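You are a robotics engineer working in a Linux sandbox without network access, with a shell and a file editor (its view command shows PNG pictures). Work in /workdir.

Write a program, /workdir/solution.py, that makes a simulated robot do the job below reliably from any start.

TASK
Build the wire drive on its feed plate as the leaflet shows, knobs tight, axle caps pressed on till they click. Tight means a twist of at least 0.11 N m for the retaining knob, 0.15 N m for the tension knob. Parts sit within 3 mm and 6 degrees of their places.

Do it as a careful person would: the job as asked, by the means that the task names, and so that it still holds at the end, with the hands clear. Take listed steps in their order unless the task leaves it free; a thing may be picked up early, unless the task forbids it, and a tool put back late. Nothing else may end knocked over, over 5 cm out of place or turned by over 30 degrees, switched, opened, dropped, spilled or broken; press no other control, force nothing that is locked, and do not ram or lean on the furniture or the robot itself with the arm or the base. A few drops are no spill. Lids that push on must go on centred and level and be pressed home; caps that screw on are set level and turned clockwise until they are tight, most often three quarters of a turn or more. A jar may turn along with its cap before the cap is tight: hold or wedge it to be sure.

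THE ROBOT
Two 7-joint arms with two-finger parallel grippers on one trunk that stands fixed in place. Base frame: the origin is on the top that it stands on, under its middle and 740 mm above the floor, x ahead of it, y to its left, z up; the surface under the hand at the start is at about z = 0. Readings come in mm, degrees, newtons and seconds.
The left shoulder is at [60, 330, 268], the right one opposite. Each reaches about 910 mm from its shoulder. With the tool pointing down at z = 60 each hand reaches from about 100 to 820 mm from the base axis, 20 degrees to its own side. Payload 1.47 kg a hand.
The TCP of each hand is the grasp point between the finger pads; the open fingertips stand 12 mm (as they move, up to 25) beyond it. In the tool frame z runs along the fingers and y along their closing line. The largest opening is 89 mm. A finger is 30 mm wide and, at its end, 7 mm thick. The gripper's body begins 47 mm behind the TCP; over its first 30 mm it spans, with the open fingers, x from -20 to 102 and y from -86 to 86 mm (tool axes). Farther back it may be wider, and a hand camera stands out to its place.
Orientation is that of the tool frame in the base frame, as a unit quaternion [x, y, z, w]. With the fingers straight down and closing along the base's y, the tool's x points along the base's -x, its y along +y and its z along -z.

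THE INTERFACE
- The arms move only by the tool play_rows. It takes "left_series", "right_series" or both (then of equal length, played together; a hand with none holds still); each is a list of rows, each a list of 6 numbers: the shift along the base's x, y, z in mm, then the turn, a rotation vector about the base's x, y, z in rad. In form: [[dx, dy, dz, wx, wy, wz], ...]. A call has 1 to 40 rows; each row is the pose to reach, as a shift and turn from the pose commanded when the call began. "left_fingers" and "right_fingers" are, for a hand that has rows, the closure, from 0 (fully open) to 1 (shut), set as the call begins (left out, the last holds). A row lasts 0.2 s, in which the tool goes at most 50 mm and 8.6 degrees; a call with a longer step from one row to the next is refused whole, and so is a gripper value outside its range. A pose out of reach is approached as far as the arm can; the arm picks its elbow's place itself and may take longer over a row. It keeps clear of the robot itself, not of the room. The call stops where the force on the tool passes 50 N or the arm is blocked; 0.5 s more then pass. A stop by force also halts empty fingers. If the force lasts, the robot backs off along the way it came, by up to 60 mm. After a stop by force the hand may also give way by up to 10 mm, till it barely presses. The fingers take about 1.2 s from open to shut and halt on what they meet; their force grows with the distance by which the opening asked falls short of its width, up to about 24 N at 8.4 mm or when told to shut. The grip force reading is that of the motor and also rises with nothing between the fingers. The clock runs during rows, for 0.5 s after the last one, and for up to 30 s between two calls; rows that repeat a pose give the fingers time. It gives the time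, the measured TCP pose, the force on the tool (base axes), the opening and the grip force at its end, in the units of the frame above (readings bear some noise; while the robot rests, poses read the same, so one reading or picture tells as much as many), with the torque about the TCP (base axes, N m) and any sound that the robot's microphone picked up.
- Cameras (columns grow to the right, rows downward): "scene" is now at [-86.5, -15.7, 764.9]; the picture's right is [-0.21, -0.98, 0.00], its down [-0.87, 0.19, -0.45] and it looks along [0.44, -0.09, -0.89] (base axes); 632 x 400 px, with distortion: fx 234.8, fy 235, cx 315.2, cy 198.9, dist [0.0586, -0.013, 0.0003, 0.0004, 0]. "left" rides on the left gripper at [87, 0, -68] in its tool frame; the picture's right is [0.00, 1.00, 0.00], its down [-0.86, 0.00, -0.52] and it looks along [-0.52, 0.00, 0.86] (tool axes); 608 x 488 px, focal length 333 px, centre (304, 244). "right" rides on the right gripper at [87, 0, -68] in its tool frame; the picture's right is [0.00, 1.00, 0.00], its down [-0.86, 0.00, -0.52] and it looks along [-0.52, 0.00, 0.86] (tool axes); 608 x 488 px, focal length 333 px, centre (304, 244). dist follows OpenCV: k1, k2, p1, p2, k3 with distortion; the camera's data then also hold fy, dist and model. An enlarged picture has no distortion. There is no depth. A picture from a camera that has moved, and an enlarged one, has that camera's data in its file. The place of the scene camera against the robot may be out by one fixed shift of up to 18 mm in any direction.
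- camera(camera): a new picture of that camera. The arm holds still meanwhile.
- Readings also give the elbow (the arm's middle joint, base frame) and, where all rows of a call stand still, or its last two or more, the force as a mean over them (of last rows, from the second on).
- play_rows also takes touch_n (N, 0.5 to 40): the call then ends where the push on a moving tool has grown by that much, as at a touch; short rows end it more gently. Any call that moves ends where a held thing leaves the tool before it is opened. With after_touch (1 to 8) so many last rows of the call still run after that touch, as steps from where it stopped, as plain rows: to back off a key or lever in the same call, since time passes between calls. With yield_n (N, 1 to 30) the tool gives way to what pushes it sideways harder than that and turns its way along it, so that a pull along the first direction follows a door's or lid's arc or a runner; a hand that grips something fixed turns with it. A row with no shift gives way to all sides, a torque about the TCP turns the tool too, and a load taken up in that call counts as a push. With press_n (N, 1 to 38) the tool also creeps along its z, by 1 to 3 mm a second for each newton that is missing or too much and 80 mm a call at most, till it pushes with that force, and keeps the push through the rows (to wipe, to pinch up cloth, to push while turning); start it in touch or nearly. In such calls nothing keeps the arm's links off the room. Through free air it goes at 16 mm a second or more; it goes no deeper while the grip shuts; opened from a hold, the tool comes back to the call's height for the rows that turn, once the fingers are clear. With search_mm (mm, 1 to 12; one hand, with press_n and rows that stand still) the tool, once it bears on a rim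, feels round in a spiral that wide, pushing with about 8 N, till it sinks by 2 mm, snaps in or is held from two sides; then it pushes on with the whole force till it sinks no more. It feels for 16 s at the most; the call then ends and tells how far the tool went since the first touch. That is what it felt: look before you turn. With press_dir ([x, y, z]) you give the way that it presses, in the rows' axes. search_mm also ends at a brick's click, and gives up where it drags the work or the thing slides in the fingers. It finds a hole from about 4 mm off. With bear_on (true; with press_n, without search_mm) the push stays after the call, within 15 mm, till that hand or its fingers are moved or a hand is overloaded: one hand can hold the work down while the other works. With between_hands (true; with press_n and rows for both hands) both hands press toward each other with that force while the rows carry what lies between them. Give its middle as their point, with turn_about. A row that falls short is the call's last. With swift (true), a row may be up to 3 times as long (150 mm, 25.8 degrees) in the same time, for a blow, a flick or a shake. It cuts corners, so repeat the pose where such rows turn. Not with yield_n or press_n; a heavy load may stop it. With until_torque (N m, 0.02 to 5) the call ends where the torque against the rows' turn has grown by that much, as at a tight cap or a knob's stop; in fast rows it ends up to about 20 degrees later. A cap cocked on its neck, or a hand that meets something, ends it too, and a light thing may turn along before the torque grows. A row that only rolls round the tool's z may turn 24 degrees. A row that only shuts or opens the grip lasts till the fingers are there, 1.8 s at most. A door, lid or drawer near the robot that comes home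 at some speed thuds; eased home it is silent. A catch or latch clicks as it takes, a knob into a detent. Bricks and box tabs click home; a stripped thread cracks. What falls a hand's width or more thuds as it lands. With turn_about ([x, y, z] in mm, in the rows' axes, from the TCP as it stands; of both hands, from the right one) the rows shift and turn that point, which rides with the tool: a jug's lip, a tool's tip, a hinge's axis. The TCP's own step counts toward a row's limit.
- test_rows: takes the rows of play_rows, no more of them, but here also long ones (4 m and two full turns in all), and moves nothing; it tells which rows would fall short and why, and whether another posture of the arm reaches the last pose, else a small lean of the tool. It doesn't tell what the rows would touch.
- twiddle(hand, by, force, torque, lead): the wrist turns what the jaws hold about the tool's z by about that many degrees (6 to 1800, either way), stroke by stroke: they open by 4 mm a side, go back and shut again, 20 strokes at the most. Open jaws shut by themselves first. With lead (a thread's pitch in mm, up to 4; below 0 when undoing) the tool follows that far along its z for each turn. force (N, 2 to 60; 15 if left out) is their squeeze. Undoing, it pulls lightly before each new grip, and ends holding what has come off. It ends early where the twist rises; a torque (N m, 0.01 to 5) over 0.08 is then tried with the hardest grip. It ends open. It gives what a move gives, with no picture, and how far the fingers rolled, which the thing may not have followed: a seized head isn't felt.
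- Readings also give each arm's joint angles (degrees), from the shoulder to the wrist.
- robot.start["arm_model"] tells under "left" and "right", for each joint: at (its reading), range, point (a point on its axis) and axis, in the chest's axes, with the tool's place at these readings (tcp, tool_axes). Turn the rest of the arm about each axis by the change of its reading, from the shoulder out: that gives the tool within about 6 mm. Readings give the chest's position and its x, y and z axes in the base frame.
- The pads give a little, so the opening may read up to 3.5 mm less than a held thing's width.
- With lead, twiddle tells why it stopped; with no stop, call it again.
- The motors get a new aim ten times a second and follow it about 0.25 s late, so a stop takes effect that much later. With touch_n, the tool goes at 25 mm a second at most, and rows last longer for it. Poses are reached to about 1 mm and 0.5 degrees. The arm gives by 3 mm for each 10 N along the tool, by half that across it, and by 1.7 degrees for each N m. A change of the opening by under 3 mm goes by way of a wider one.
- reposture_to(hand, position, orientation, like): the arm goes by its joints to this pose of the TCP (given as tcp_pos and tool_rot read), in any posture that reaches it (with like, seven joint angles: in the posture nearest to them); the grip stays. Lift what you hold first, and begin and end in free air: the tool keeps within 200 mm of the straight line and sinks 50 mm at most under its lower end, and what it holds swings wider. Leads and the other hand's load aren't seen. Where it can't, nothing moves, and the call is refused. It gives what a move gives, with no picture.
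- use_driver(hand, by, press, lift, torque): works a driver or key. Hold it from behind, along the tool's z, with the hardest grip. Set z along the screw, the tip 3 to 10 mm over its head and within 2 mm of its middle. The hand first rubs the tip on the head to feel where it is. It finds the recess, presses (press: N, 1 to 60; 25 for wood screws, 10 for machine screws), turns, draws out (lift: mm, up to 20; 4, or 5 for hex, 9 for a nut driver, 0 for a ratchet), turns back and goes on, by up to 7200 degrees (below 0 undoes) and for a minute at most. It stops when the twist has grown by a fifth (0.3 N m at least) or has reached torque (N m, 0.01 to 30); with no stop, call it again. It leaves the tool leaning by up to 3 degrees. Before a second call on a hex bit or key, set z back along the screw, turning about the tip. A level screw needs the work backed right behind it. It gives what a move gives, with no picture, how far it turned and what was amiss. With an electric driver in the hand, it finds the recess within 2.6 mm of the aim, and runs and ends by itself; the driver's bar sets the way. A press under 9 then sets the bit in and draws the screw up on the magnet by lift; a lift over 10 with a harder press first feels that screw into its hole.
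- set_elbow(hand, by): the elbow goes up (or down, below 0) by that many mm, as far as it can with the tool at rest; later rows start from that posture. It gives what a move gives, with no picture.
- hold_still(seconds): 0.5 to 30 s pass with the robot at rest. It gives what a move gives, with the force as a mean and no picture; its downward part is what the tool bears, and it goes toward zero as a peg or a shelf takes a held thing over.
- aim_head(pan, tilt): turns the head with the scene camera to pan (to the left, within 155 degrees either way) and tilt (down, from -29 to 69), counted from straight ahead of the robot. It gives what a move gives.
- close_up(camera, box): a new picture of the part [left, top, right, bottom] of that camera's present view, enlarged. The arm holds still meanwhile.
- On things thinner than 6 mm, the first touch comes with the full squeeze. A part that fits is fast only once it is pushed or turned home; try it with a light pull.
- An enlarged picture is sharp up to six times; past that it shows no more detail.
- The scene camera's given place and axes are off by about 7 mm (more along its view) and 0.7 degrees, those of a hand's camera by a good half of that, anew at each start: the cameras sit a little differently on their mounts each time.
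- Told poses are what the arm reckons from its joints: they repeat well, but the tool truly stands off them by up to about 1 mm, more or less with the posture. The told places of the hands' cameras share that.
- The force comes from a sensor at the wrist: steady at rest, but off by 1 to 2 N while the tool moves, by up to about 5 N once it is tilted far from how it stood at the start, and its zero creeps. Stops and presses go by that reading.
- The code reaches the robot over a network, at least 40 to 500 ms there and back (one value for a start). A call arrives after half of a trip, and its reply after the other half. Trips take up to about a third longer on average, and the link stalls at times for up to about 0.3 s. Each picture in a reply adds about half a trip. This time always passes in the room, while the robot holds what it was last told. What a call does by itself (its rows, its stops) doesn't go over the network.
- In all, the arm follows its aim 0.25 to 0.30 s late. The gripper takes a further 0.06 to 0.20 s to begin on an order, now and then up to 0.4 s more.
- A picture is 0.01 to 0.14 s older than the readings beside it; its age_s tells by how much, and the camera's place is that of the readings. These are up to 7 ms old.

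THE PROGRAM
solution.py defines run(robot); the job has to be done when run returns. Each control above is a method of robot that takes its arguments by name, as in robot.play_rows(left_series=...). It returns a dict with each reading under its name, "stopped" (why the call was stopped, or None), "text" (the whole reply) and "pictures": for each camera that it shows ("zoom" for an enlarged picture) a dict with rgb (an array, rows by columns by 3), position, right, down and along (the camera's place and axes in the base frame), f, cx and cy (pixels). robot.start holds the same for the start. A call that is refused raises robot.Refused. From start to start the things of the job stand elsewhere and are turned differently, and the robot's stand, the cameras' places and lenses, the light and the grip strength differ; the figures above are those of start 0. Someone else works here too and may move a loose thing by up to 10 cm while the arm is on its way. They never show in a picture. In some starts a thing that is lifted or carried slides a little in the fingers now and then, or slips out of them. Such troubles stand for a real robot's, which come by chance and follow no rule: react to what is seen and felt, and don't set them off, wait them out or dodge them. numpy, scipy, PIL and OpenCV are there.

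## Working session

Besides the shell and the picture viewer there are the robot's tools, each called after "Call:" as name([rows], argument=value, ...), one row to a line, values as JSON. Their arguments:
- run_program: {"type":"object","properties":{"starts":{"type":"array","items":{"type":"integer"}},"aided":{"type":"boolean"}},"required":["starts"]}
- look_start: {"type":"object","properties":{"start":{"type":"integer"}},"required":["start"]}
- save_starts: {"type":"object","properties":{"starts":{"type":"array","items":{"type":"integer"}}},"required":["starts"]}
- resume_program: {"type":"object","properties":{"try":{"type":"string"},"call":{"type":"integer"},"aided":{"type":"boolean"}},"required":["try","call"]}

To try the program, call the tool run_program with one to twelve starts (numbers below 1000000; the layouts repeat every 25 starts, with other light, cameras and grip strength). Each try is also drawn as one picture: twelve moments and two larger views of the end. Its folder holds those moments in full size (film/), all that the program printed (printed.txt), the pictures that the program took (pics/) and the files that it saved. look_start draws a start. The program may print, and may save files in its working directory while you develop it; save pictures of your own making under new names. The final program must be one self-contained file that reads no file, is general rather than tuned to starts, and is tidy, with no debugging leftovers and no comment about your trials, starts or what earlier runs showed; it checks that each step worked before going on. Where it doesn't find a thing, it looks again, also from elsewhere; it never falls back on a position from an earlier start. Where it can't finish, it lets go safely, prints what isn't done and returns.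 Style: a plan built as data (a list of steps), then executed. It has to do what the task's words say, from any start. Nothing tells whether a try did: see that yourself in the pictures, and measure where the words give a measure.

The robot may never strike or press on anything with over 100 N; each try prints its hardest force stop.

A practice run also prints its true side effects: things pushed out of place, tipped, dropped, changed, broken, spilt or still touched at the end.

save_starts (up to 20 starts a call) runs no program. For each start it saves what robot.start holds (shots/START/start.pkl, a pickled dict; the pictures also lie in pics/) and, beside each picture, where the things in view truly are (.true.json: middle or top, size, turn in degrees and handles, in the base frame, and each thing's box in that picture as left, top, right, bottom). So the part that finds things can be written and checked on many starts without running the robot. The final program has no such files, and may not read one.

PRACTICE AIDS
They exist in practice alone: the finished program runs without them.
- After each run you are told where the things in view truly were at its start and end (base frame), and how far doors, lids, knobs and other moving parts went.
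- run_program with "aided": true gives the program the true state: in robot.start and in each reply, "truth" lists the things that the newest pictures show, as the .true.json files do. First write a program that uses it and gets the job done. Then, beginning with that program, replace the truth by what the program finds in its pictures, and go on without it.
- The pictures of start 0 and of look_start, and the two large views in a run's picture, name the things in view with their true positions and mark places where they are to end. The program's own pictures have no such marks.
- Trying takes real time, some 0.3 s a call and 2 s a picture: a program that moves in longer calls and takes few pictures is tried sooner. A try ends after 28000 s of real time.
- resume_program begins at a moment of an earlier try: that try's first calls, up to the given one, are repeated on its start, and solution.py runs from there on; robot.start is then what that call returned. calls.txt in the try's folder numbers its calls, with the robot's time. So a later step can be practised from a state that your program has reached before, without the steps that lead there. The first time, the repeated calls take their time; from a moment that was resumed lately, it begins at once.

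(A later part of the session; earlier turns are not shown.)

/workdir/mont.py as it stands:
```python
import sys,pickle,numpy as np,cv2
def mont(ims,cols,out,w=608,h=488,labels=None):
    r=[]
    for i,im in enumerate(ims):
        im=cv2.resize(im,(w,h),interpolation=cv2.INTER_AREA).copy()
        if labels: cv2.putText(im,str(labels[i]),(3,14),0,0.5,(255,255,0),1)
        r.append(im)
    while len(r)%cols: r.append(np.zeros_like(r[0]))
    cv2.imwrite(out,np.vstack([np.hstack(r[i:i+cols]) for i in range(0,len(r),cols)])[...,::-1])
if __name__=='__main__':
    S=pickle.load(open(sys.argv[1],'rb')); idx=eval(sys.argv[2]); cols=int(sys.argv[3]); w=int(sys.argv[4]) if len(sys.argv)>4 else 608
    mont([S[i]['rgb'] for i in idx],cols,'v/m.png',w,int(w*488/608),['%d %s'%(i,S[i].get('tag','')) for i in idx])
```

```bash
cd /workdir; cat src/40_arm.py src/45_grips.py src/50_plan.py; cat dev_tail.py dev_full.py build.sh
```

```text
# ---------------------------------------------------------------- the arms

DOWN = turn("y", 180)
ROW_SHIFT, ROW_TURN, ROW_ROLL, MAX_ROWS, SETTLING_ROWS = 44.0, 7.8, 22.0, 40, 2
ROLL_LIMIT = 155.0
SHOULDER_HEIGHT, WRIST_LENGTH, WRIST_OFFSET = 268.0, 247.0, 76.0
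SHORTEST_SPAN, LONGEST_SPAN = 138.0, 642.0      # from the shoulder to the wrist's bend
NEAREST, FARTHEST = 200.0, 670.0                # of the wrist from the shoulder's axis, for a look from above
TRAVEL_HEIGHT = 145.0                           # of the TCP of an empty hand
ROLL_RANGE = (30.0, 330.0)
ROUTE_MARGIN = 15.0
PARK = (100, 500, 330, 180, 0, 0)      # so far round that its elbow and shoulder leave the middle free


class Setback(Exception):
    """Something did not go as planned; the step may be tried again."""


class OutOfReach(Setback):
    """The arm cannot go where it was asked to."""


class Missing(Setback):
    def __init__(self, part):
        super().__init__(f"the {part.kind.name} is not where it was")
        self.part = part


def thinned(poses, count):
    return [poses[index] for index in np.unique(np.linspace(0, len(poses) - 1, count).round().astype(int))]


@functools.cache
def hand_skin(opening):
    solids = fingers(opening)
    return np.concatenate([solid.skin(3.5 if index % 5 < 2 else 7.0) for index, solid in enumerate(solids)]
                          + [solid.skin(14.0) for solid in HAND_BODY])


def spread_over(poses, points):
    """The points in each of the poses."""
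    poses = np.asarray(poses)
    return points @ poses[:, :3, :3].transpose(0, 2, 1) + poses[:, None, :3, 3]


def wrist_of(pose):
    return pose[:2, 3] - WRIST_LENGTH * pose[:2, 2]


class Arm:
    def __init__(self, robot, side, readings):
        self.robot, self.side, self.readings = robot, side, readings
        self.sign = 1 if side == "left" else -1
        self.shoulder = SHOULDERS[side]
        self.camera = Camera()
        self.plate = None              # the plate's pose as this arm reckons it
        self.refused = []              # poses that proved out of reach
        self.sounds = ""
        self.offset = np.zeros(3)      # from the TCP as it is read to the TCP as the camera's place has it

    def reading(self, name):
        return np.asarray(self.readings[f"{self.side}_{name}"], float)

    @property
    def pose(self):
        return frame(self.reading("tcp_pos") + self.offset, Rotation.from_quat(self.reading("tool_rot")).as_matrix())

    @property
    def opening(self):
        return float(self.reading("grip_width"))

    @property
    def parked(self):
        return np.linalg.norm((self.pose - self.unpolar(PARK))[:3, 3]) < 20

    @property
    def twisted(self):
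        return abs(self.reading("joint angles")[2]) > 40

    def call(self, control, **arguments):
        try:
            reply = getattr(self.robot, control)(**arguments)
        except self.robot.Refused as refusal:
            raise OutOfReach(f"{control} was refused: {refusal}") from None
        self.readings.update(reply)
        self.sounds += str(reply.get("heard", ""))
        return reply

    def polar(self, pose):
        """A pose as this arm sees it: bearing (outward), radius, height, roll of the wrist, and two leans."""
        x, y = pose[:2, 3] - self.shoulder
        bearing = np.degrees(np.arctan2(y, x))
        yaw, side_lean, lean = Rotation.from_matrix((pose @ DOWN)[:3, :3]).as_euler("ZXY", degrees=True)
        return np.array([self.sign * bearing, np.hypot(x, y), pose[2, 3], self.sign * (yaw - bearing) % 360, side_lean, lean])

    def unpolar(self, values):
        bearing, radius, z, roll, side_lean, lean = values
        return (flat(*self.shoulder, z, self.sign * bearing) @ flat(radius, 0, 0, self.sign * roll)
                @ turn("x", side_lean) @ turn("y", lean) @ DOWN)

    def span(self, pose):
        x, y, z = apply(np.linalg.inv(pose), (*self.shoulder, SHOULDER_HEIGHT))
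        return np.hypot(np.hypot(x, y) - WRIST_OFFSET, z + WRIST_LENGTH)

    def strain(self, pose):
        """A cost that is low for a comfortable pose, rises near the arm's limits and is infinite beyond them."""
        own = np.linalg.norm(wrist_of(pose) - self.shoulder)
        other = np.linalg.norm([wrist_of(pose), pose[:2, 3]] - self.shoulder * (1, -1), axis=1).min()
        roll = self.sign * (yaw_of(pose) - np.degrees(np.arctan2(*(pose[:2, 3] - self.shoulder)[::-1]))) % 360
        slack = np.array([self.span(pose) - SHORTEST_SPAN, LONGEST_SPAN - self.span(at_height(pose, TRAVEL_HEIGHT)),
                          own - 155, other - 130, 2 * (roll - ROLL_RANGE[0]), 2 * (ROLL_RANGE[1] - roll)])
        cost = np.inf if slack.min() < 0 else np.exp(-slack / 30) @ (2, 1, 1, 12, 1, 1) + own / 1000
        for refused in self.refused:
            apart = np.linalg.norm(wrist_of(refused) - wrist_of(pose)) + abs(refused[2, 3] - pose[2, 3])
            turned = abs(wrap(yaw_of(refused) - yaw_of(pose)))
            cost += np.inf if apart < 8 and turned < 15 else np.exp(-(apart / 40) ** 2) * (1 + 4 * np.exp(-(turned / 45) ** 2))
        return float(cost)

    def easiest(self, options):
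        return min(((cost + self.strain(pose), pose) for cost, pose in options), key=lambda pair: pair[0],
                   default=(np.inf, None))

    def arc(self, start, goal):
        """Poses from start to goal that go round the shoulder and never wind the wrist past its stop."""
        a, b = self.polar(start), self.polar(goal)
        change = b - a
        shift = np.linalg.norm([np.radians(change[0]) * max(a[1], b[1]), change[1], change[2]])
        angle = abs(change[0] + change[3]) + np.hypot(change[4], change[5])
        count = int(np.ceil(max(shift / ROW_SHIFT, angle / ROW_TURN)))
        return [self.unpolar(a + change * (index + 1) / count) for index in range(count)]

    def within_reach(self, pose):
        values = self.polar(pose)
        radius = np.linalg.norm(wrist_of(pose) - self.shoulder)
        values[1] += np.clip(radius, NEAREST, FARTHEST) - radius
        return self.unpolar(values)

    def backed(self, pose, length):
        """The pose shifted towards the open space in front of the robot."""
        way = (self.unpolar((-35, 400, 0, 0, 0, 0)) - pose)[:3, 3] * (1, 1, 0)
        return frame(way * min(1.0, length / (np.linalg.norm(way) + 1e-9))) @ pose

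    @staticmethod
    def gap(poses, solids, opening):
        skin = np.concatenate([solid.skin(16.0) for solid in HAND_BODY + fingers(opening)])
        return distance(solids, spread_over(poses, skin), 60.0).min()

    def routes(self, start, goal, solids, opening):
        """Arcs that keep the hand off the solids, each with its least gap; some back into the open before they turn."""
        margin = min(ROUTE_MARGIN, self.gap([start, goal], solids, opening) - 2)
        for first, last in sorted(itertools.product((0, 70, 150), repeat=2), key=sum):
            stops = [start, self.backed(start, first), self.backed(goal, last), goal]
            path = [pose for a, b in zip(stops, stops[1:]) if not np.allclose(a, b) for pose in self.arc(a, b)] or [goal]
            if (gap := self.gap(path, solids, opening)) > margin:
                yield path, gap

    def shoulder_solid(self):
        """The housing that stands out sideways from the shoulder."""
        return box(-62, 62, 0, -125 * self.sign, 195, 345).at(flat(*self.shoulder, 0, self.sign * PARK[0]))

    def untwist(self):
        """Brings the elbow back over the line from the shoulder to the hand."""
        angles, pose = self.reading("joint angles"), self.pose
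        if self.twisted:
            bearing, _, _, roll, _, _ = self.polar(pose)
            self.call("reposture_to", hand=self.side, position=list(self.reading("tcp_pos")),
                      orientation=list(Rotation.from_matrix(pose[:3, :3]).as_quat()),
                      like=[-bearing, angles[1], 0, angles[3], 0, angles[5], roll - 180])

    def rows(self, poses):
        """The poses as shifts and turns from here; a turn goes on growing past the half circle."""
        here, spin, rows = self.pose, np.zeros(3), []
        for pose in poses:
            short = Rotation.from_matrix(pose[:3, :3] @ here[:3, :3].T).as_rotvec()
            spin = min(short, short * (1 - 2 * np.pi / max(np.linalg.norm(short), 0.1)),
                       key=lambda other: np.linalg.norm(other - spin))
            rows.append([*map(float, pose[:3, 3] - here[:3, 3]), *map(float, spin)])
        return {f"{self.side}_series": rows}

    def reaches(self, poses):
        return "fall short" not in self.robot.test_rows(**self.rows(thinned(poses, MAX_ROWS)))["text"]

    def play(self, poses, opening=None, **options):
        """Moves through the poses, and tells why it was stopped, if it was."""
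        if opening is not None:
            options[f"{self.side}_fingers"] = float(np.clip(1 - opening / FULL_OPENING, 0, 1))
        return self.call("play_rows", **self.rows(poses), **options)["stopped"]

    def line(self, goal, step=ROW_SHIFT):
        """Poses on the straight way to the goal."""
        here = self.pose
        shift = goal[:3, 3] - here[:3, 3]
        spin = Rotation.from_matrix(goal[:3, :3] @ here[:3, :3].T).as_rotvec()
        count = max(1, int(np.ceil(max(np.linalg.norm(shift) / step, np.degrees(np.linalg.norm(spin)) / ROW_TURN))))
        return [frame(here[:3, 3] + shift * share, Rotation.from_rotvec(spin * share).as_matrix() @ here[:3, :3])
                for share in np.linspace(0, 1, count + 1)[1:]]

    def follow(self, path, opening=None):
        path = path + SETTLING_ROWS * path[-1:]
        for poses in np.array_split(path, -(-len(path) // MAX_ROWS)):
            if stopped := self.play(poses, opening):
                raise Setback(f"the {self.side} hand was stopped: {stopped}")
            if np.linalg.norm(self.pose[:3, 3] - poses[-1][:3, 3]) > 3 and "out of reach" in self.readings["text"]:
                raise OutOfReach(f"the {self.side} hand fell short")

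    def move(self, goal, opening=None, step=ROW_SHIFT):
        self.follow(self.line(goal, step), opening)

    def feel(self, goal, force, step=5.0):
        """Moves straight to the goal unless the hand meets something, and tells whether it did."""
        stopped = self.play(self.line(goal, step), touch_n=force)
        if stopped and "as much as was asked" not in stopped:
            raise Setback(f"the {self.side} hand was stopped: {stopped}")
        return bool(stopped)

    def search(self):
        """Feels round for the hole, then takes the push off again."""
        self.play([self.pose], press_n=10, search_mm=4, press_dir=[0, 0, -1])
        self.move(raised(self.pose, 0.5))

    def stroke(self, place, way, opening, most=360.0):
        """Sets the fingers and rolls the upright hand about this place, clockwise for a `way` of 1. Tells how far."""
        sweep = np.clip(ROLL_LIMIT + way * self.sign * self.reading("joint angles")[6], 0, most)
        yaw, angles = yaw_of(self.pose), np.linspace(0, sweep, int(sweep // ROW_ROLL) + 2)
        if stopped := self.play([flat(*place, yaw - way * angle) @ DOWN for angle in (0, *angles)], opening):
            raise Setback(f"the {self.side} hand was stopped: {stopped}")
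        return sweep

    def set_fingers(self, opening):
        self.play([self.pose], opening)

    def view(self, picture):
        view = View(picture, self.camera, self.opening)
        self.offset = view.tool[:3, 3] - self.reading("tcp_pos")
        return view

    def look(self):
        return self.view(self.robot.camera(camera=self.side)["pictures"][self.side])

    def look_at(self, points, border):
        """An enlarged picture of these points and `border` mm round them."""
        eye = self.pose @ CAMERA_IN_TOOL @ twist(self.camera.mount)
        local = apply(np.linalg.inv(eye), points)
        picture = self.robot.start["pictures"][self.side]
        size = np.array(np.shape(picture["rgb"])[1::-1], float)
        pixels = (picture["cx"], picture["cy"]) + picture["f"] * local[:, :2] / local[:, 2:]
        half = (np.ptp(pixels, axis=0) / 2 + border * picture["f"] / local[:, 2].min()) / size
        half = np.clip(half.max(), 1 / 12, 1 / 2) * size
        middle = np.clip((pixels.min(0) + pixels.max(0)) / 2, half, size - half)
        reply = self.robot.close_up(camera=self.side, box=[*map(float, middle - half), *map(float, middle + half)])
        return self.view(reply["pictures"]["zoom"])


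# ---------------------------------------------------------------- ways to hold a part

@dataclass(eq=False)
class Grip:
    """The tool's pose in a part's frame, the part's width between the fingers, and how poor a hold that is."""
    tool: np.ndarray
    width: float
    lean: float
    cost: float


def grips(width, place, depth, yaws=(0,), slides=(0, -5, 5, -9, 9), leans=(0, -14, 14, -25, 25, -33, 33), cost=0.0):
    """Holds with the fingertips at `place`, `depth` below the top of the faces that they squeeze."""
    found = []
    for yaw, slide, lean in itertools.product(yaws, slides, leans):
        lift = (16 + slide * np.sign(lean)) * np.sin(np.radians(abs(lean)))
        if lift < depth - 3.5:
            tool = (raised(flat(*place, yaw), lift) @ turn("y", lean) @ DOWN
                    @ frame((-slide, 0, -fingertip(width))))
            found.append(Grip(tool, width, lean, cost + (slide / 9) ** 2 + abs(lean) / 12 + lift / depth))
    return found


GUIDE_GRIPS = grips(12, (0, 0, 17), 19, (0, 180)) + grips(16, (0, 0, 24), 12, (90, 270), cost=1)
GRIPS = {LEVER: (grips(20, (19, 0, 2), 8, (0, 180), slides=(0, -5, 5))
                 + [grip for x in (3, -12, -26, 32) for grip in grips(20, (x, 0, 2), 8, (0, 180), slides=(0,), cost=1)]
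                 + grips(10, (31.1, 0, 14), 20, range(0, 360, 30), slides=(0, -8, 8), cost=3)),
         INLET: GUIDE_GRIPS,
         CENTRE: GUIDE_GRIPS,
         OUTLET: GUIDE_GRIPS,
         GEAR: grips(39, (0, 0, 2), 8),
         PINION: grips(18, (0, 0, 13), 12),
         DRIVE_ROLLER: grips(40, (0, 0, 3), 13),
         PRESSURE_ROLLER: grips(40, (0, 0, 7.5), 8.5) + grips(40, (0, 0, 3), 13, cost=0.5),
         CAP: grips(18, (0, 0, 3), 11),
         RETAINING_KNOB: grips(27, (0, 0, 5), 11),
         TENSION_KNOB: grips(24, (0, 0, 28), 12),
         GUARD: ([grip for x in (-31, 31) for grip in grips(20, (x, 0, 12), 18, (0, 180), slides=(0,))]
                 + [grip for x in (-38, 38) for grip in grips(20, (x, 0, 12), 18, (0, 180), slides=(0,), cost=1.5)])}
PICK_GAP, RELEASE_GAP = 4.0, 1.7       # between each finger and the part


def crowding(poses, opening, solids, least):
    """For each pose of the hand, a cost for coming near the solids; infinite where a gap is under `least`."""
    points, cost = spread_over(poses, hand_skin(opening)), np.zeros(len(poses))
    for solid in solids:
        extent = np.abs(solid.pose[:3, :3]) @ solid.half + 12
        near = (np.abs(points - solid.pose[:3, 3]) < extent).all(-1)
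        if near.any():
            gaps = np.full(near.shape, np.inf)
            gaps[near] = solid.distance(points[near])
            gaps = gaps.min(1)
            cost += np.where(gaps < least, np.inf, 3 * np.exp(-(np.maximum(gaps, least) - least) / 2))
    return cost


def holds(kind, pose, grip, gap, solids, least):
    """The tool poses that give this grip on a part in this pose, each with its cost."""
    poses = [pose @ turn("z", yaw) @ grip.tool for yaw in np.arange(0, 360, kind.period or 10)]
    costs = crowding(poses, grip.width + 2 * gap, solids, least)
    return [(cost, tool) for cost, tool in zip(costs, poses) if np.isfinite(cost)]


# ---------------------------------------------------------------- the plan

@dataclass(eq=False)
class Step:
    """One part to fit. Heights are above the plate."""
    picture: int           # its number in the leaflet
    kind: Kind
    seat: np.ndarray       # in the plate's frame
    entry: float           # where the part's underside first meets its pin or socket
    on_axle: bool = False  # the seat moves with the play of a lever
    click: bool = False
    torque: float = 0.0    # N m
    thread: float = 0.0    # how far above its seat it rests before it is turned

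    @property
    def name(self):
        side = {-1: " on the wire-in side", 0: "", 1: " on the torch side"}[int(np.sign(self.seat[0, 3]))]
        return f"step {self.picture}: {self.kind.name}{side}"


def pair(picture, kind, place, z, entry, **finish):
    return [Step(picture, kind, flat(side * place[0], place[1], z, 90 + 90 * side), entry, **finish) for side in (-1, 1)]


PLAN = [*pair(2, LEVER, PIVOT, 0, 21.8),
        Step(3, INLET, flat(-OUTER_SOCKET, WIRE_LINE, 0, 0), 10),
        Step(3, CENTRE, flat(0, WIRE_LINE, 0, 0), 10),
        Step(3, OUTLET, flat(OUTER_SOCKET, WIRE_LINE, 0, 180), 10),
        *pair(4, GEAR, SHAFT, 0, 36.2),
        Step(4, PINION, flat(*MOTOR_SHAFT, 0), 19.6),
        *pair(5, DRIVE_ROLLER, SHAFT, 10, 36.2),
        *pair(6, PRESSURE_ROLLER, AXLE, 10, 34, on_axle=True),
        *pair(7, CAP, AXLE, 27, 34, on_axle=True, click=True),
        *pair(8, RETAINING_KNOB, SHAFT, 26, 36.2, torque=0.11, thread=6.2),
        *pair(9, TENSION_KNOB, STUD, 10, 21.8, torque=0.15, thread=6.2),
        Step(10, GUARD, flat(0, GUARD_PIN[1], 0), 17.7)]


# ================= DEV
import re, pickle, os, time, sys
np.set_printoptions(suppress=True, precision=2, linewidth=200)
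T0=time.time()
class Spy:
    def __init__(s, robot, n=0):
        s.r=robot; s.start=robot.start; s.Refused=robot.Refused; s.n=n; s.truth=None; s.t=0
    def __getattr__(s, name):
        def f(**kw):
            s.n+=1
            try: out=getattr(s.r,name)(**kw)
            except s.Refused as e:
                log('REFUSED',name,e); raise
            s.t=out.get('t',s.t)
            if out.get('truth'): s.truth=out['truth']
            side=kw.get('hand') or ('left' if 'left_series' in kw else 'right')
            if name in('camera','close_up'): log(f'#{s.n}',name,kw['camera'])
            elif name=='test_rows': log(f'#{s.n}',name,re.sub(r'row \d+(, \d+)+ ','',out['text'])[:170])
            else:
                rows=kw.get(side+'_series',[])
                log(f'#{s.n} t{s.t:.0f} r{time.time()-T0:.0f}',name.replace('play_rows',''),side,len(rows),np.round(rows[-1][:3],1) if rows else '',{k:(round(v,2) if isinstance(v,float) else v) for k,v in kw.items() if 'series' not in k and k not in('position','orientation','like')},
                    '->',out.get(side+'_tcp_pos'),'F',out.get(side+'_force'),'Mz',(out.get(side+'_wrist_torque') or [0,0,0])[2],'J',' '.join(str(round(j)) for j in out.get(side+'_joint angles',[])),'w',out.get(side+'_grip_width'),(out.get('stopped') or '')[:90],
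                    {k:v for k,v in out.items() if not k.startswith(('left','right','chest','head','stopped')) and k not in('t','text','stopped','pictures','truth')} or '')
                if name not in('play_rows','reposture_to') or 'press_n' in kw or 'out of reach' in out['text'] or 'ound' in out['text']: log('   TEXT',' | '.join(l for l in out['text'].split('\n') if not l.startswith(('left_','right_','chest','head','t:','left joints allow','right joints allow'))))
            return out
        return f
LOG=None
def log(*a):
    global LOG
    if LOG is None: LOG=open('log.txt','w')
    print(*a,file=LOG,flush=True)
def pose_text(p):
    return '%s yaw %.2f tilt %s'%(p[:3,3].round(2),yaw_of(p),np.degrees(p[:2,2]).round(2))
_measure=measure
NM=[0]
def measure(view,edges,pose,spread,solids=(),*a,**k):
    out,share=_measure(view,edges,pose,spread,solids,*a,**k)
    NM[0]+=1
    m=edges[:,0].mean(0)
    log('   measure',NM[0],sys._getframe(1).f_code.co_name,'d',(apply(out,m)-apply(pose,m)).round(2),'dyaw %.2f'%wrap(yaw_of(out)-yaw_of(pose)),'tilt',np.degrees(out[:2,2]).round(2),'share %.2f'%share,'n',view.sees(apply(pose,edges[:,0]),solids).sum())
    im=view.rgb.copy(); e=edges[view.sees(apply(pose,edges[:,0]),solids)]
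    for p in view.project(apply(out,e[:,0])): cv2.circle(im,(int(p[0]*16),int(p[1]*16)),18,(0,255,0),-1,cv2.LINE_AA,4)
    cv2.imwrite('m%03d.jpg'%NM[0],im[...,::-1])
    return out,share
def save(job,spy):
    st=dict(n=spy.n,plate=job.plate,leaflet=job.leaflet,wood=job.bench.wood,loose=[(KINDS.index(p.kind),p.pose,p.score) for p in job.loose],done=[PLAN.index(s) for s in job.done],
            arms=[(a.camera.mount,a.camera.wood,a.plate) for a in job.arms],pics={k:{**v} for k,v in spy.start['pictures'].items()})
    pickle.dump(st,open('state%02d.pkl'%len(job.done),'wb')); log('== state',len(job.done),'call',spy.n)
def load(robot,path):
    st=pickle.load(open(path,'rb')); spy=Spy(robot,st['n']); spy.start=dict(spy.start); spy.start['pictures']=st['pics']; job=Job(spy)
    job.plate,job.leaflet,job.bench.wood=st['plate'],st['leaflet'],st['wood']
    job.loose=[Part(KINDS[k],p,s) for k,p,s in st['loose']]; job.done=[PLAN[i] for i in st['done']]
    for a,(m,w,p) in zip(job.arms,st['arms']): a.camera.mount,a.camera.wood,a.plate=m,w,p
    return job,spy
_run=run
_carry=Job.carry_out
def carry_out(self,step):
    if not self.done: log('LOOSE',[(p.kind.name,p.place[:2].round().tolist(),round(p.score,2)) for p in self.loose],'plate',pose_text(self.plate),[a.plate is not None for a in self.arms],'leaflet',None if self.leaflet is None else pose_text(self.leaflet))
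    save(self,self.robot); log('=====',step.name)
    return _carry(self,step)
Job.carry_out=carry_out
_print=print
def print(*a,**k):
    if 'file' not in k: log('PRINT',*a)
    _print(*a,**k)
def run(robot):
    _run(Spy(robot)); _print('real %.0f s'%(time.time()-T0))
#!/bin/bash
cd /workdir
if [ "$1" = dev ]; then cat src/*.py dev_tail.py ${2:-dev_main.py} > solution.py; else cat src/*.py > solution.py; fi
python3 -m py_compile solution.py && wc -l solution.py
```

```bash
cd /workdir; for s in 1 4 7; do echo == $s; grep -E "SHORT|SEATED|PRINT|LOOSE|REFUSED" runs/031_start$s/log.txt | cut -c1-420; done
```

```text
== 1
LOOSE [('pressure roller', [450.0, 12.0], np.float64(1.03)), ('pressure roller', [330.0, 601.0], np.float64(1.02)), ('drive roller', [460.0, 365.0], np.float64(0.97)), ('drive roller', [278.0, -96.0], np.float64(0.97)), ('gear guard', [466.0, 240.0], np.float64(0.89)), ('tension knob', [404.0, 149.0], np.float64(0.87)), ('centre guide', [367.0, 85.0], np.float64(0.85)), ('outlet guide', [156.0, 180.0], np.float64(0.8
   SHORT step 2: pressure lever on the wire-in side -0.4 lateral [0.26 0.51] 
   SEATED step 2: pressure lever on the wire-in side [ 0.12 -0.02] -0.2 0.94
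   SHORT step 2: pressure lever on the torch side -0.0 lateral [ 0.65 -0.17] 
   SEATED step 2: pressure lever on the torch side [ 0.06 -0.2 ] 0.2 0.99
   SHORT step 3: inlet guide on the wire-in side 0.9 lateral [0.47 0.71] 
   SEATED step 3: inlet guide on the wire-in side [ 0.15 -0.36] -0.4 0.93
   SHORT step 3: centre guide 0.3 lateral [ 0.51 -0.29] 
   SEATED step 3: centre guide [0.17 0.87] -0.1 0.97
   SHORT step 3: outlet guide on the torch side -0.2 lateral [-0.52  0.41] 
   SEATED step 3: outlet guide on the torch side [-0.27 -0.05] 0.2 0.98
   SHORT step 4: carrier gear on the wire-in side 1.4 lateral [-0.04  0.92] 
   SEATED step 4: carrier gear on the wire-in side [-0.06  0.65] -0.0 0.94
   SHORT step 4: carrier gear on the torch side 0.0 lateral [0.49 0.09] 
   SEATED step 4: carrier gear on the torch side [0.11 0.29] -0.0 0.99
   SHORT step 4: motor pinion -0.1 lateral [ 0.54 -0.08] 
   SEATED step 4: motor pinion [-0.36  0.38] 0.0 0.77
   SHORT step 5: drive roller on the wire-in side -0.1 lateral [ 0.48 -0.26] 
   SEATED step 5: drive roller on the wire-in side [0.4  0.24] 0.0 1.0
   SHORT step 5: drive roller on the torch side 0.7 lateral [ 0.45 -0.01] 
   SEATED step 5: drive roller on the torch side [ 0.52 -0.09] -0.0 1.0
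   SHORT step 6: pressure roller on the wire-in side 0.1 lateral [1.01 0.06] 
   SEATED step 6: pressure roller on the wire-in side [ 0.88 -0.3 ] -0.0 1.0
   SHORT step 6: pressure roller on the torch side 0.3 lateral [0.98 0.06] 
   SEATED step 6: pressure roller on the torch side [ 1.07 -0.8 ] 0.0 1.0
   SHORT step 7: axle cap on the wire-in side -0.4 lateral [0.41 0.8 ] snap
   SEATED step 7: axle cap on the wire-in side [0.46 0.23] -0.0 0.88
   SHORT step 7: axle cap on the torch side -0.3 lateral [ 0.4  -0.19] snap
   SEATED step 7: axle cap on the torch side [-0.3  -0.07] -0.0 0.9
   SHORT step 8: retaining knob on the wire-in side 0.4 lateral [ 0.75 -0.32] 
   SEATED step 8: retaining knob on the wire-in side [-0.12  0.64] -0.0 0.84
PRINT step 8: retaining knob on the torch side: there is no way to hold the retaining knob
PRINT step 8: retaining knob on the torch side: there is no way to hold the retaining knob
PRINT step 8: retaining knob on the torch side: there is no way to hold the retaining knob
PRINT step 8: retaining knob on the torch side: there is no way to hold the retaining knob
PRINT step 8: retaining knob on the torch side: there is no way to hold the retaining knob
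PRINT step 8: retaining knob on the torch side: there is no way to hold the retaining knob
PRINT Stopping: step 8: retaining knob on the torch side failed 6 times
PRINT Not done: step 8: retaining knob on the torch side; step 9: tension knob on the wire-in side; step 9: tension knob on the torch side; step 10: gear guard
== 4
LOOSE [('pressure roller', [99.0, 89.0], np.float64(1.03)), ('pressure roller', [163.0, -389.0], np.float64(1.02)), ('drive roller', [442.0, -345.0], np.float64(0.98)), ('drive roller', [155.0, -39.0], np.float64(0.97)), ('gear guard', [215.0, 84.0], np.float64(0.92)), ('tension knob', [329.0, -265.0], np.float64(0.89)), ('centre guide', [276.0, -308.0], np.float64(0.88)), ('tension knob', [353.0, 166.0], np.float64(
   SHORT step 2: pressure lever on the wire-in side -0.5 lateral [ 0.33 -0.04] 
   SEATED step 2: pressure lever on the wire-in side [0.36 0.09] -0.0 0.97
   SHORT step 2: pressure lever on the torch side -0.7 lateral [ 0.31 -0.09] 
   SEATED step 2: pressure lever on the torch side [0.21 0.06] 0.4 0.97
   SHORT step 3: inlet guide on the wire-in side -0.2 lateral [0.29 0.  ] 
   SEATED step 3: inlet guide on the wire-in side [-0.11  0.14] 0.3 0.98
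   SHORT step 3: centre guide 0.1 lateral [0.21 0.36] 
   SEATED step 3: centre guide [0.37 0.  ] 0.7 0.97
   SHORT step 3: outlet guide on the torch side -0.4 lateral [-0.16  0.39] 
   SEATED step 3: outlet guide on the torch side [0.24 0.46] -0.2 1.0
PRINT step 4: carrier gear on the wire-in side: the carrier gear is not where it was
   SHORT step 4: carrier gear on the wire-in side 0.5 lateral [0.25 0.56] 
   SEATED step 4: carrier gear on the wire-in side [-0.1  0.2] -0.0 0.95
   SHORT step 4: carrier gear on the torch side 0.1 lateral [0.31 0.38] 
   SEATED step 4: carrier gear on the torch side [ 0.31 -0.13] -0.0 0.99
   SHORT step 4: motor pinion -0.1 lateral [ 1.06 -0.41] 
   SEATED step 4: motor pinion [0.17 0.13] 0.0 0.83
   SHORT step 5: drive roller on the wire-in side -0.1 lateral [0.61 0.6 ] 
   SEATED step 5: drive roller on the wire-in side [0.58 0.35] 0.0 0.99
   SHORT step 5: drive roller on the torch side 0.1 lateral [0.45 0.1 ] 
   SEATED step 5: drive roller on the torch side [0.42 0.04] 0.0 0.99
   SHORT step 6: pressure roller on the wire-in side -0.3 lateral [0.68 0.45] 
   SEATED step 6: pressure roller on the wire-in side [-0.01 -0.52] 0.0 0.99
   SHORT step 6: pressure roller on the torch side -0.2 lateral [ 0.49 -0.32] 
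   SEATED step 6: pressure roller on the torch side [-0.18  0.25] -0.0 0.99
   SHORT step 7: axle cap on the wire-in side -1.0 lateral [0.54 0.2 ] snap
   SEATED step 7: axle cap on the wire-in side [-0.08  0.37] -0.0 0.9
   SHORT step 7: axle cap on the torch side -0.5 lateral [0.36 0.14] snap
   SEATED step 7: axle cap on the torch side [0.38 0.75] 0.0 0.88
   SHORT step 8: retaining knob on the wire-in side 3.1 lateral [0.16 0.08] 
   SHORT step 8: retaining knob on the wire-in side 0.5 lateral [-0.07 -0.05] 
   SEATED step 8: retaining knob on the wire-in side [ 0.27 -0.2 ] -0.0 0.87
   SHORT step 8: retaining knob on the torch side -0.0 lateral [ 0.05 -0.16] 
   SEATED step 8: retaining knob on the torch side [ 0.07 -0.06] -0.0 0.78
   SHORT step 9: tension knob on the wire-in side 0.4 lateral [0.44 0.01] 
   SEATED step 9: tension knob on the wire-in side [-0.63 -0.16] 0.0 0.98
   SHORT step 9: tension knob on the torch side -0.3 lateral [-0.19 -0.25] 
   SEATED step 9: tension knob on the torch side [-0.22 -0.32] 0.0 1.0
   SHORT step 10: gear guard 0.4 lateral [-0.05 -0.87] 
   SEATED step 10: gear guard [-0.16 -0.43] -0.1 0.94
PRINT The wire drive is built.
== 7
LOOSE [('pressure roller', [266.0, -175.0], np.float64(1.04)), ('pressure roller', [219.0, 129.0], np.float64(1.02)), ('gear guard', [405.0, 196.0], np.float64(0.99)), ('drive roller', [310.0, -251.0], np.float64(0.98)), ('drive roller', [147.0, 105.0], np.float64(0.95)), ('centre guide', [55.0, -64.0], np.float64(0.87)), ('outlet guide', [350.0, 36.0], np.float64(0.87)), ('pressure lever', [395.0, -102.0], np.float6
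   SHORT step 2: pressure lever on the wire-in side -0.2 lateral [-0.02 -0.03] 
   SEATED step 2: pressure lever on the wire-in side [-0.27  0.32] 0.0 0.98
   SHORT step 2: pressure lever on the torch side -0.1 lateral [ 0.28 -0.57] 
   SEATED step 2: pressure lever on the torch side [ 0.15 -0.71] -0.3 0.99
   SHORT step 3: inlet guide on the wire-in side 0.4 lateral [ 0.58 -0.6 ] 
   SEATED step 3: inlet guide on the wire-in side [-0.25 -0.55] -0.2 0.79
   SHORT step 3: centre guide -0.1 lateral [ 0.14 -0.72] 
   SEATED step 3: centre guide [ 0.31 -0.29] -0.4 1.0
   SHORT step 3: outlet guide on the torch side 0.5 lateral [-0.21 -0.73] 
   SEATED step 3: outlet guide on the torch side [ 0.32 -0.07] -0.4 0.97
   SHORT step 4: carrier gear on the wire-in side 0.0 lateral [ 0.11 -1.11] 
   SEATED step 4: carrier gear on the wire-in side [ 0.29 -0.26] 0.0 1.0
   SHORT step 4: carrier gear on the torch side 0.4 lateral [0.18 0.27] 
   SEATED step 4: carrier gear on the torch side [-0.05  0.13] -0.0 1.0
   SHORT step 4: motor pinion 0.2 lateral [0.13 1.  ] 
   SEATED step 4: motor pinion [-0.07  0.77] 0.0 0.91
   SHORT step 5: drive roller on the wire-in side 0.2 lateral [0.4 0. ] 
   SEATED step 5: drive roller on the wire-in side [0.31 0.31] -0.0 1.0
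   SHORT step 5: drive roller on the torch side 0.3 lateral [0.64 0.8 ] 
   SEATED step 5: drive roller on the torch side [0.49 0.04] 0.0 0.99
   SHORT step 6: pressure roller on the wire-in side 0.2 lateral [0.2  0.63] 
   SEATED step 6: pressure roller on the wire-in side [0.52 0.18] -0.0 1.0
   SHORT step 6: pressure roller on the torch side 0.1 lateral [0.73 0.19] 
   SEATED step 6: pressure roller on the torch side [0.98 0.59] -0.0 1.0
   SHORT step 7: axle cap on the wire-in side 6.0 lateral [1.2  0.49] 
   SHORT step 7: axle cap on the wire-in side -3.2 lateral [ 0.16 -0.16] snap
   SEATED step 7: axle cap on the wire-in side [-0.08  0.2 ] -0.0 0.88
PRINT step 7: axle cap on the torch side: the left hand fell short
PRINT step 7: axle cap on the torch side: there is no way to hold the axle cap
PRINT step 7: axle cap on the torch side: there is no way to hold the axle cap
PRINT step 7: axle cap on the torch side: there is no way to hold the axle cap
PRINT step 7: axle cap on the torch side: there is no way to hold the axle cap
PRINT step 7: axle cap on the torch side: there is no way to hold the axle cap
PRINT Stopping: step 7: axle cap on the torch side failed 6 times
PRINT Not done: step 7: axle cap on the torch side; step 8: retaining knob on the wire-in side; step 8: retaining knob on the torch side; step 9: tension knob on the wire-in side; step 9: tension knob on the torch side; step 10: gear guard
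```

```bash
cd /workdir; cat t_hard.py t_seat.py dv.py; ls runs/031_start1 | head -30; ls runs | tail -12
```

```text
from dv import *
import json,glob
from colstat import tpose
def truth(s):
    out=[]
    for f in sorted(glob.glob(f'shots/{s}/pics/*.true.json')):
        d=json.load(open(f))
        for t in (d if isinstance(d,list) else d.get('things',d)):
            if not any(o['name']==t['name'] and np.linalg.norm(np.array(o['centre'])-t['centre'])<3 for o in out): out.append(t)
    return out
if __name__=='__main__':
  for s in range(20):
    T=truth(s); line=[]
    for t in T:
        c=np.array(t['centre'][:2]); d={k:np.linalg.norm(c-v) for k,v in SHOULDERS.items()}
        near=min(d.values()); far=max(d.values()); m=np.linalg.norm(c)
        if near<185 or m<130 or near>680: line.append('%s(%d,%d) n%d f%d m%d'%(t['name'].split()[-2][:4]+t['name'].split()[-1][:4],*c,near,far,m))
    print(s,len(T),'; '.join(line))
from dv import *
for i,step in enumerate(PLAN):
    solids=PLATE_SOLIDS+[s for st in PLAN[:i] for s in placed(st.kind.solids,st.seat)]
    out=[]
    for g in GRIPS[step.kind]:
        if g.lean: continue
        for c,t in holds(step.kind,step.seat,g,RELEASE_GAP,solids,0.6):
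            gap=distance(solids,apply(t,hand_skin(g.width+2*RELEASE_GAP))).min()
            out.append((round(c+g.cost,1),int(round(yaw_of(t))),(np.linalg.inv(step.seat)@t)[:3,3].round().astype(int).tolist(),round(gap,1)))
    out.sort()
    print(step.name,len(out),*[('c%.1f y%d %s gap%.1f'%o) for o in out[:5]],sep=' | ')
import glob,json,pickle,os
exec(''.join(open(f).read() for f in sorted(glob.glob('/workdir/src/*.py'))))
def loadpic(f):
    d=json.load(open(f[:-4]+'.json')); d['rgb']=cv2.imread(f)[...,::-1].copy(); return d
def draw(view,edges,ok=None,im=None,k=1):
    if im is None: im=cv2.resize(view.rgb,None,fx=k,fy=k,interpolation=cv2.INTER_CUBIC).copy()
    for i,p in enumerate(view.project(edges[:,0])):
        if abs(p).max()<5000: cv2.circle(im,(int(((p[0]+.5)*k-.5)*16),int(((p[1]+.5)*k-.5)*16)),14,(0,255,0) if ok is None or ok[i] else (255,0,255),-1,cv2.LINE_AA,4)
    return im
from mont import mont
np.set_printoptions(suppress=True,precision=2,linewidth=170)
calls.txt
film
film.png
log.txt
m001.jpg
m002.jpg
m003.jpg
m004.jpg
m005.jpg
m006.jpg
m007.jpg
m008.jpg
m009.jpg
m010.jpg
m011.jpg
m012.jpg
m013.jpg
m014.jpg
m015.jpg
m016.jpg
m017.jpg
m018.jpg
m019.jpg
m020.jpg
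m021.jpg
m022.jpg
m023.jpg
m024.jpg
m025.jpg
m026.jpg
022_start0
023_start0
024_start0
025_start0
026_start0
027_start0
028_start0
029_start0
030_start0
031_start1
031_start4
031_start7
```

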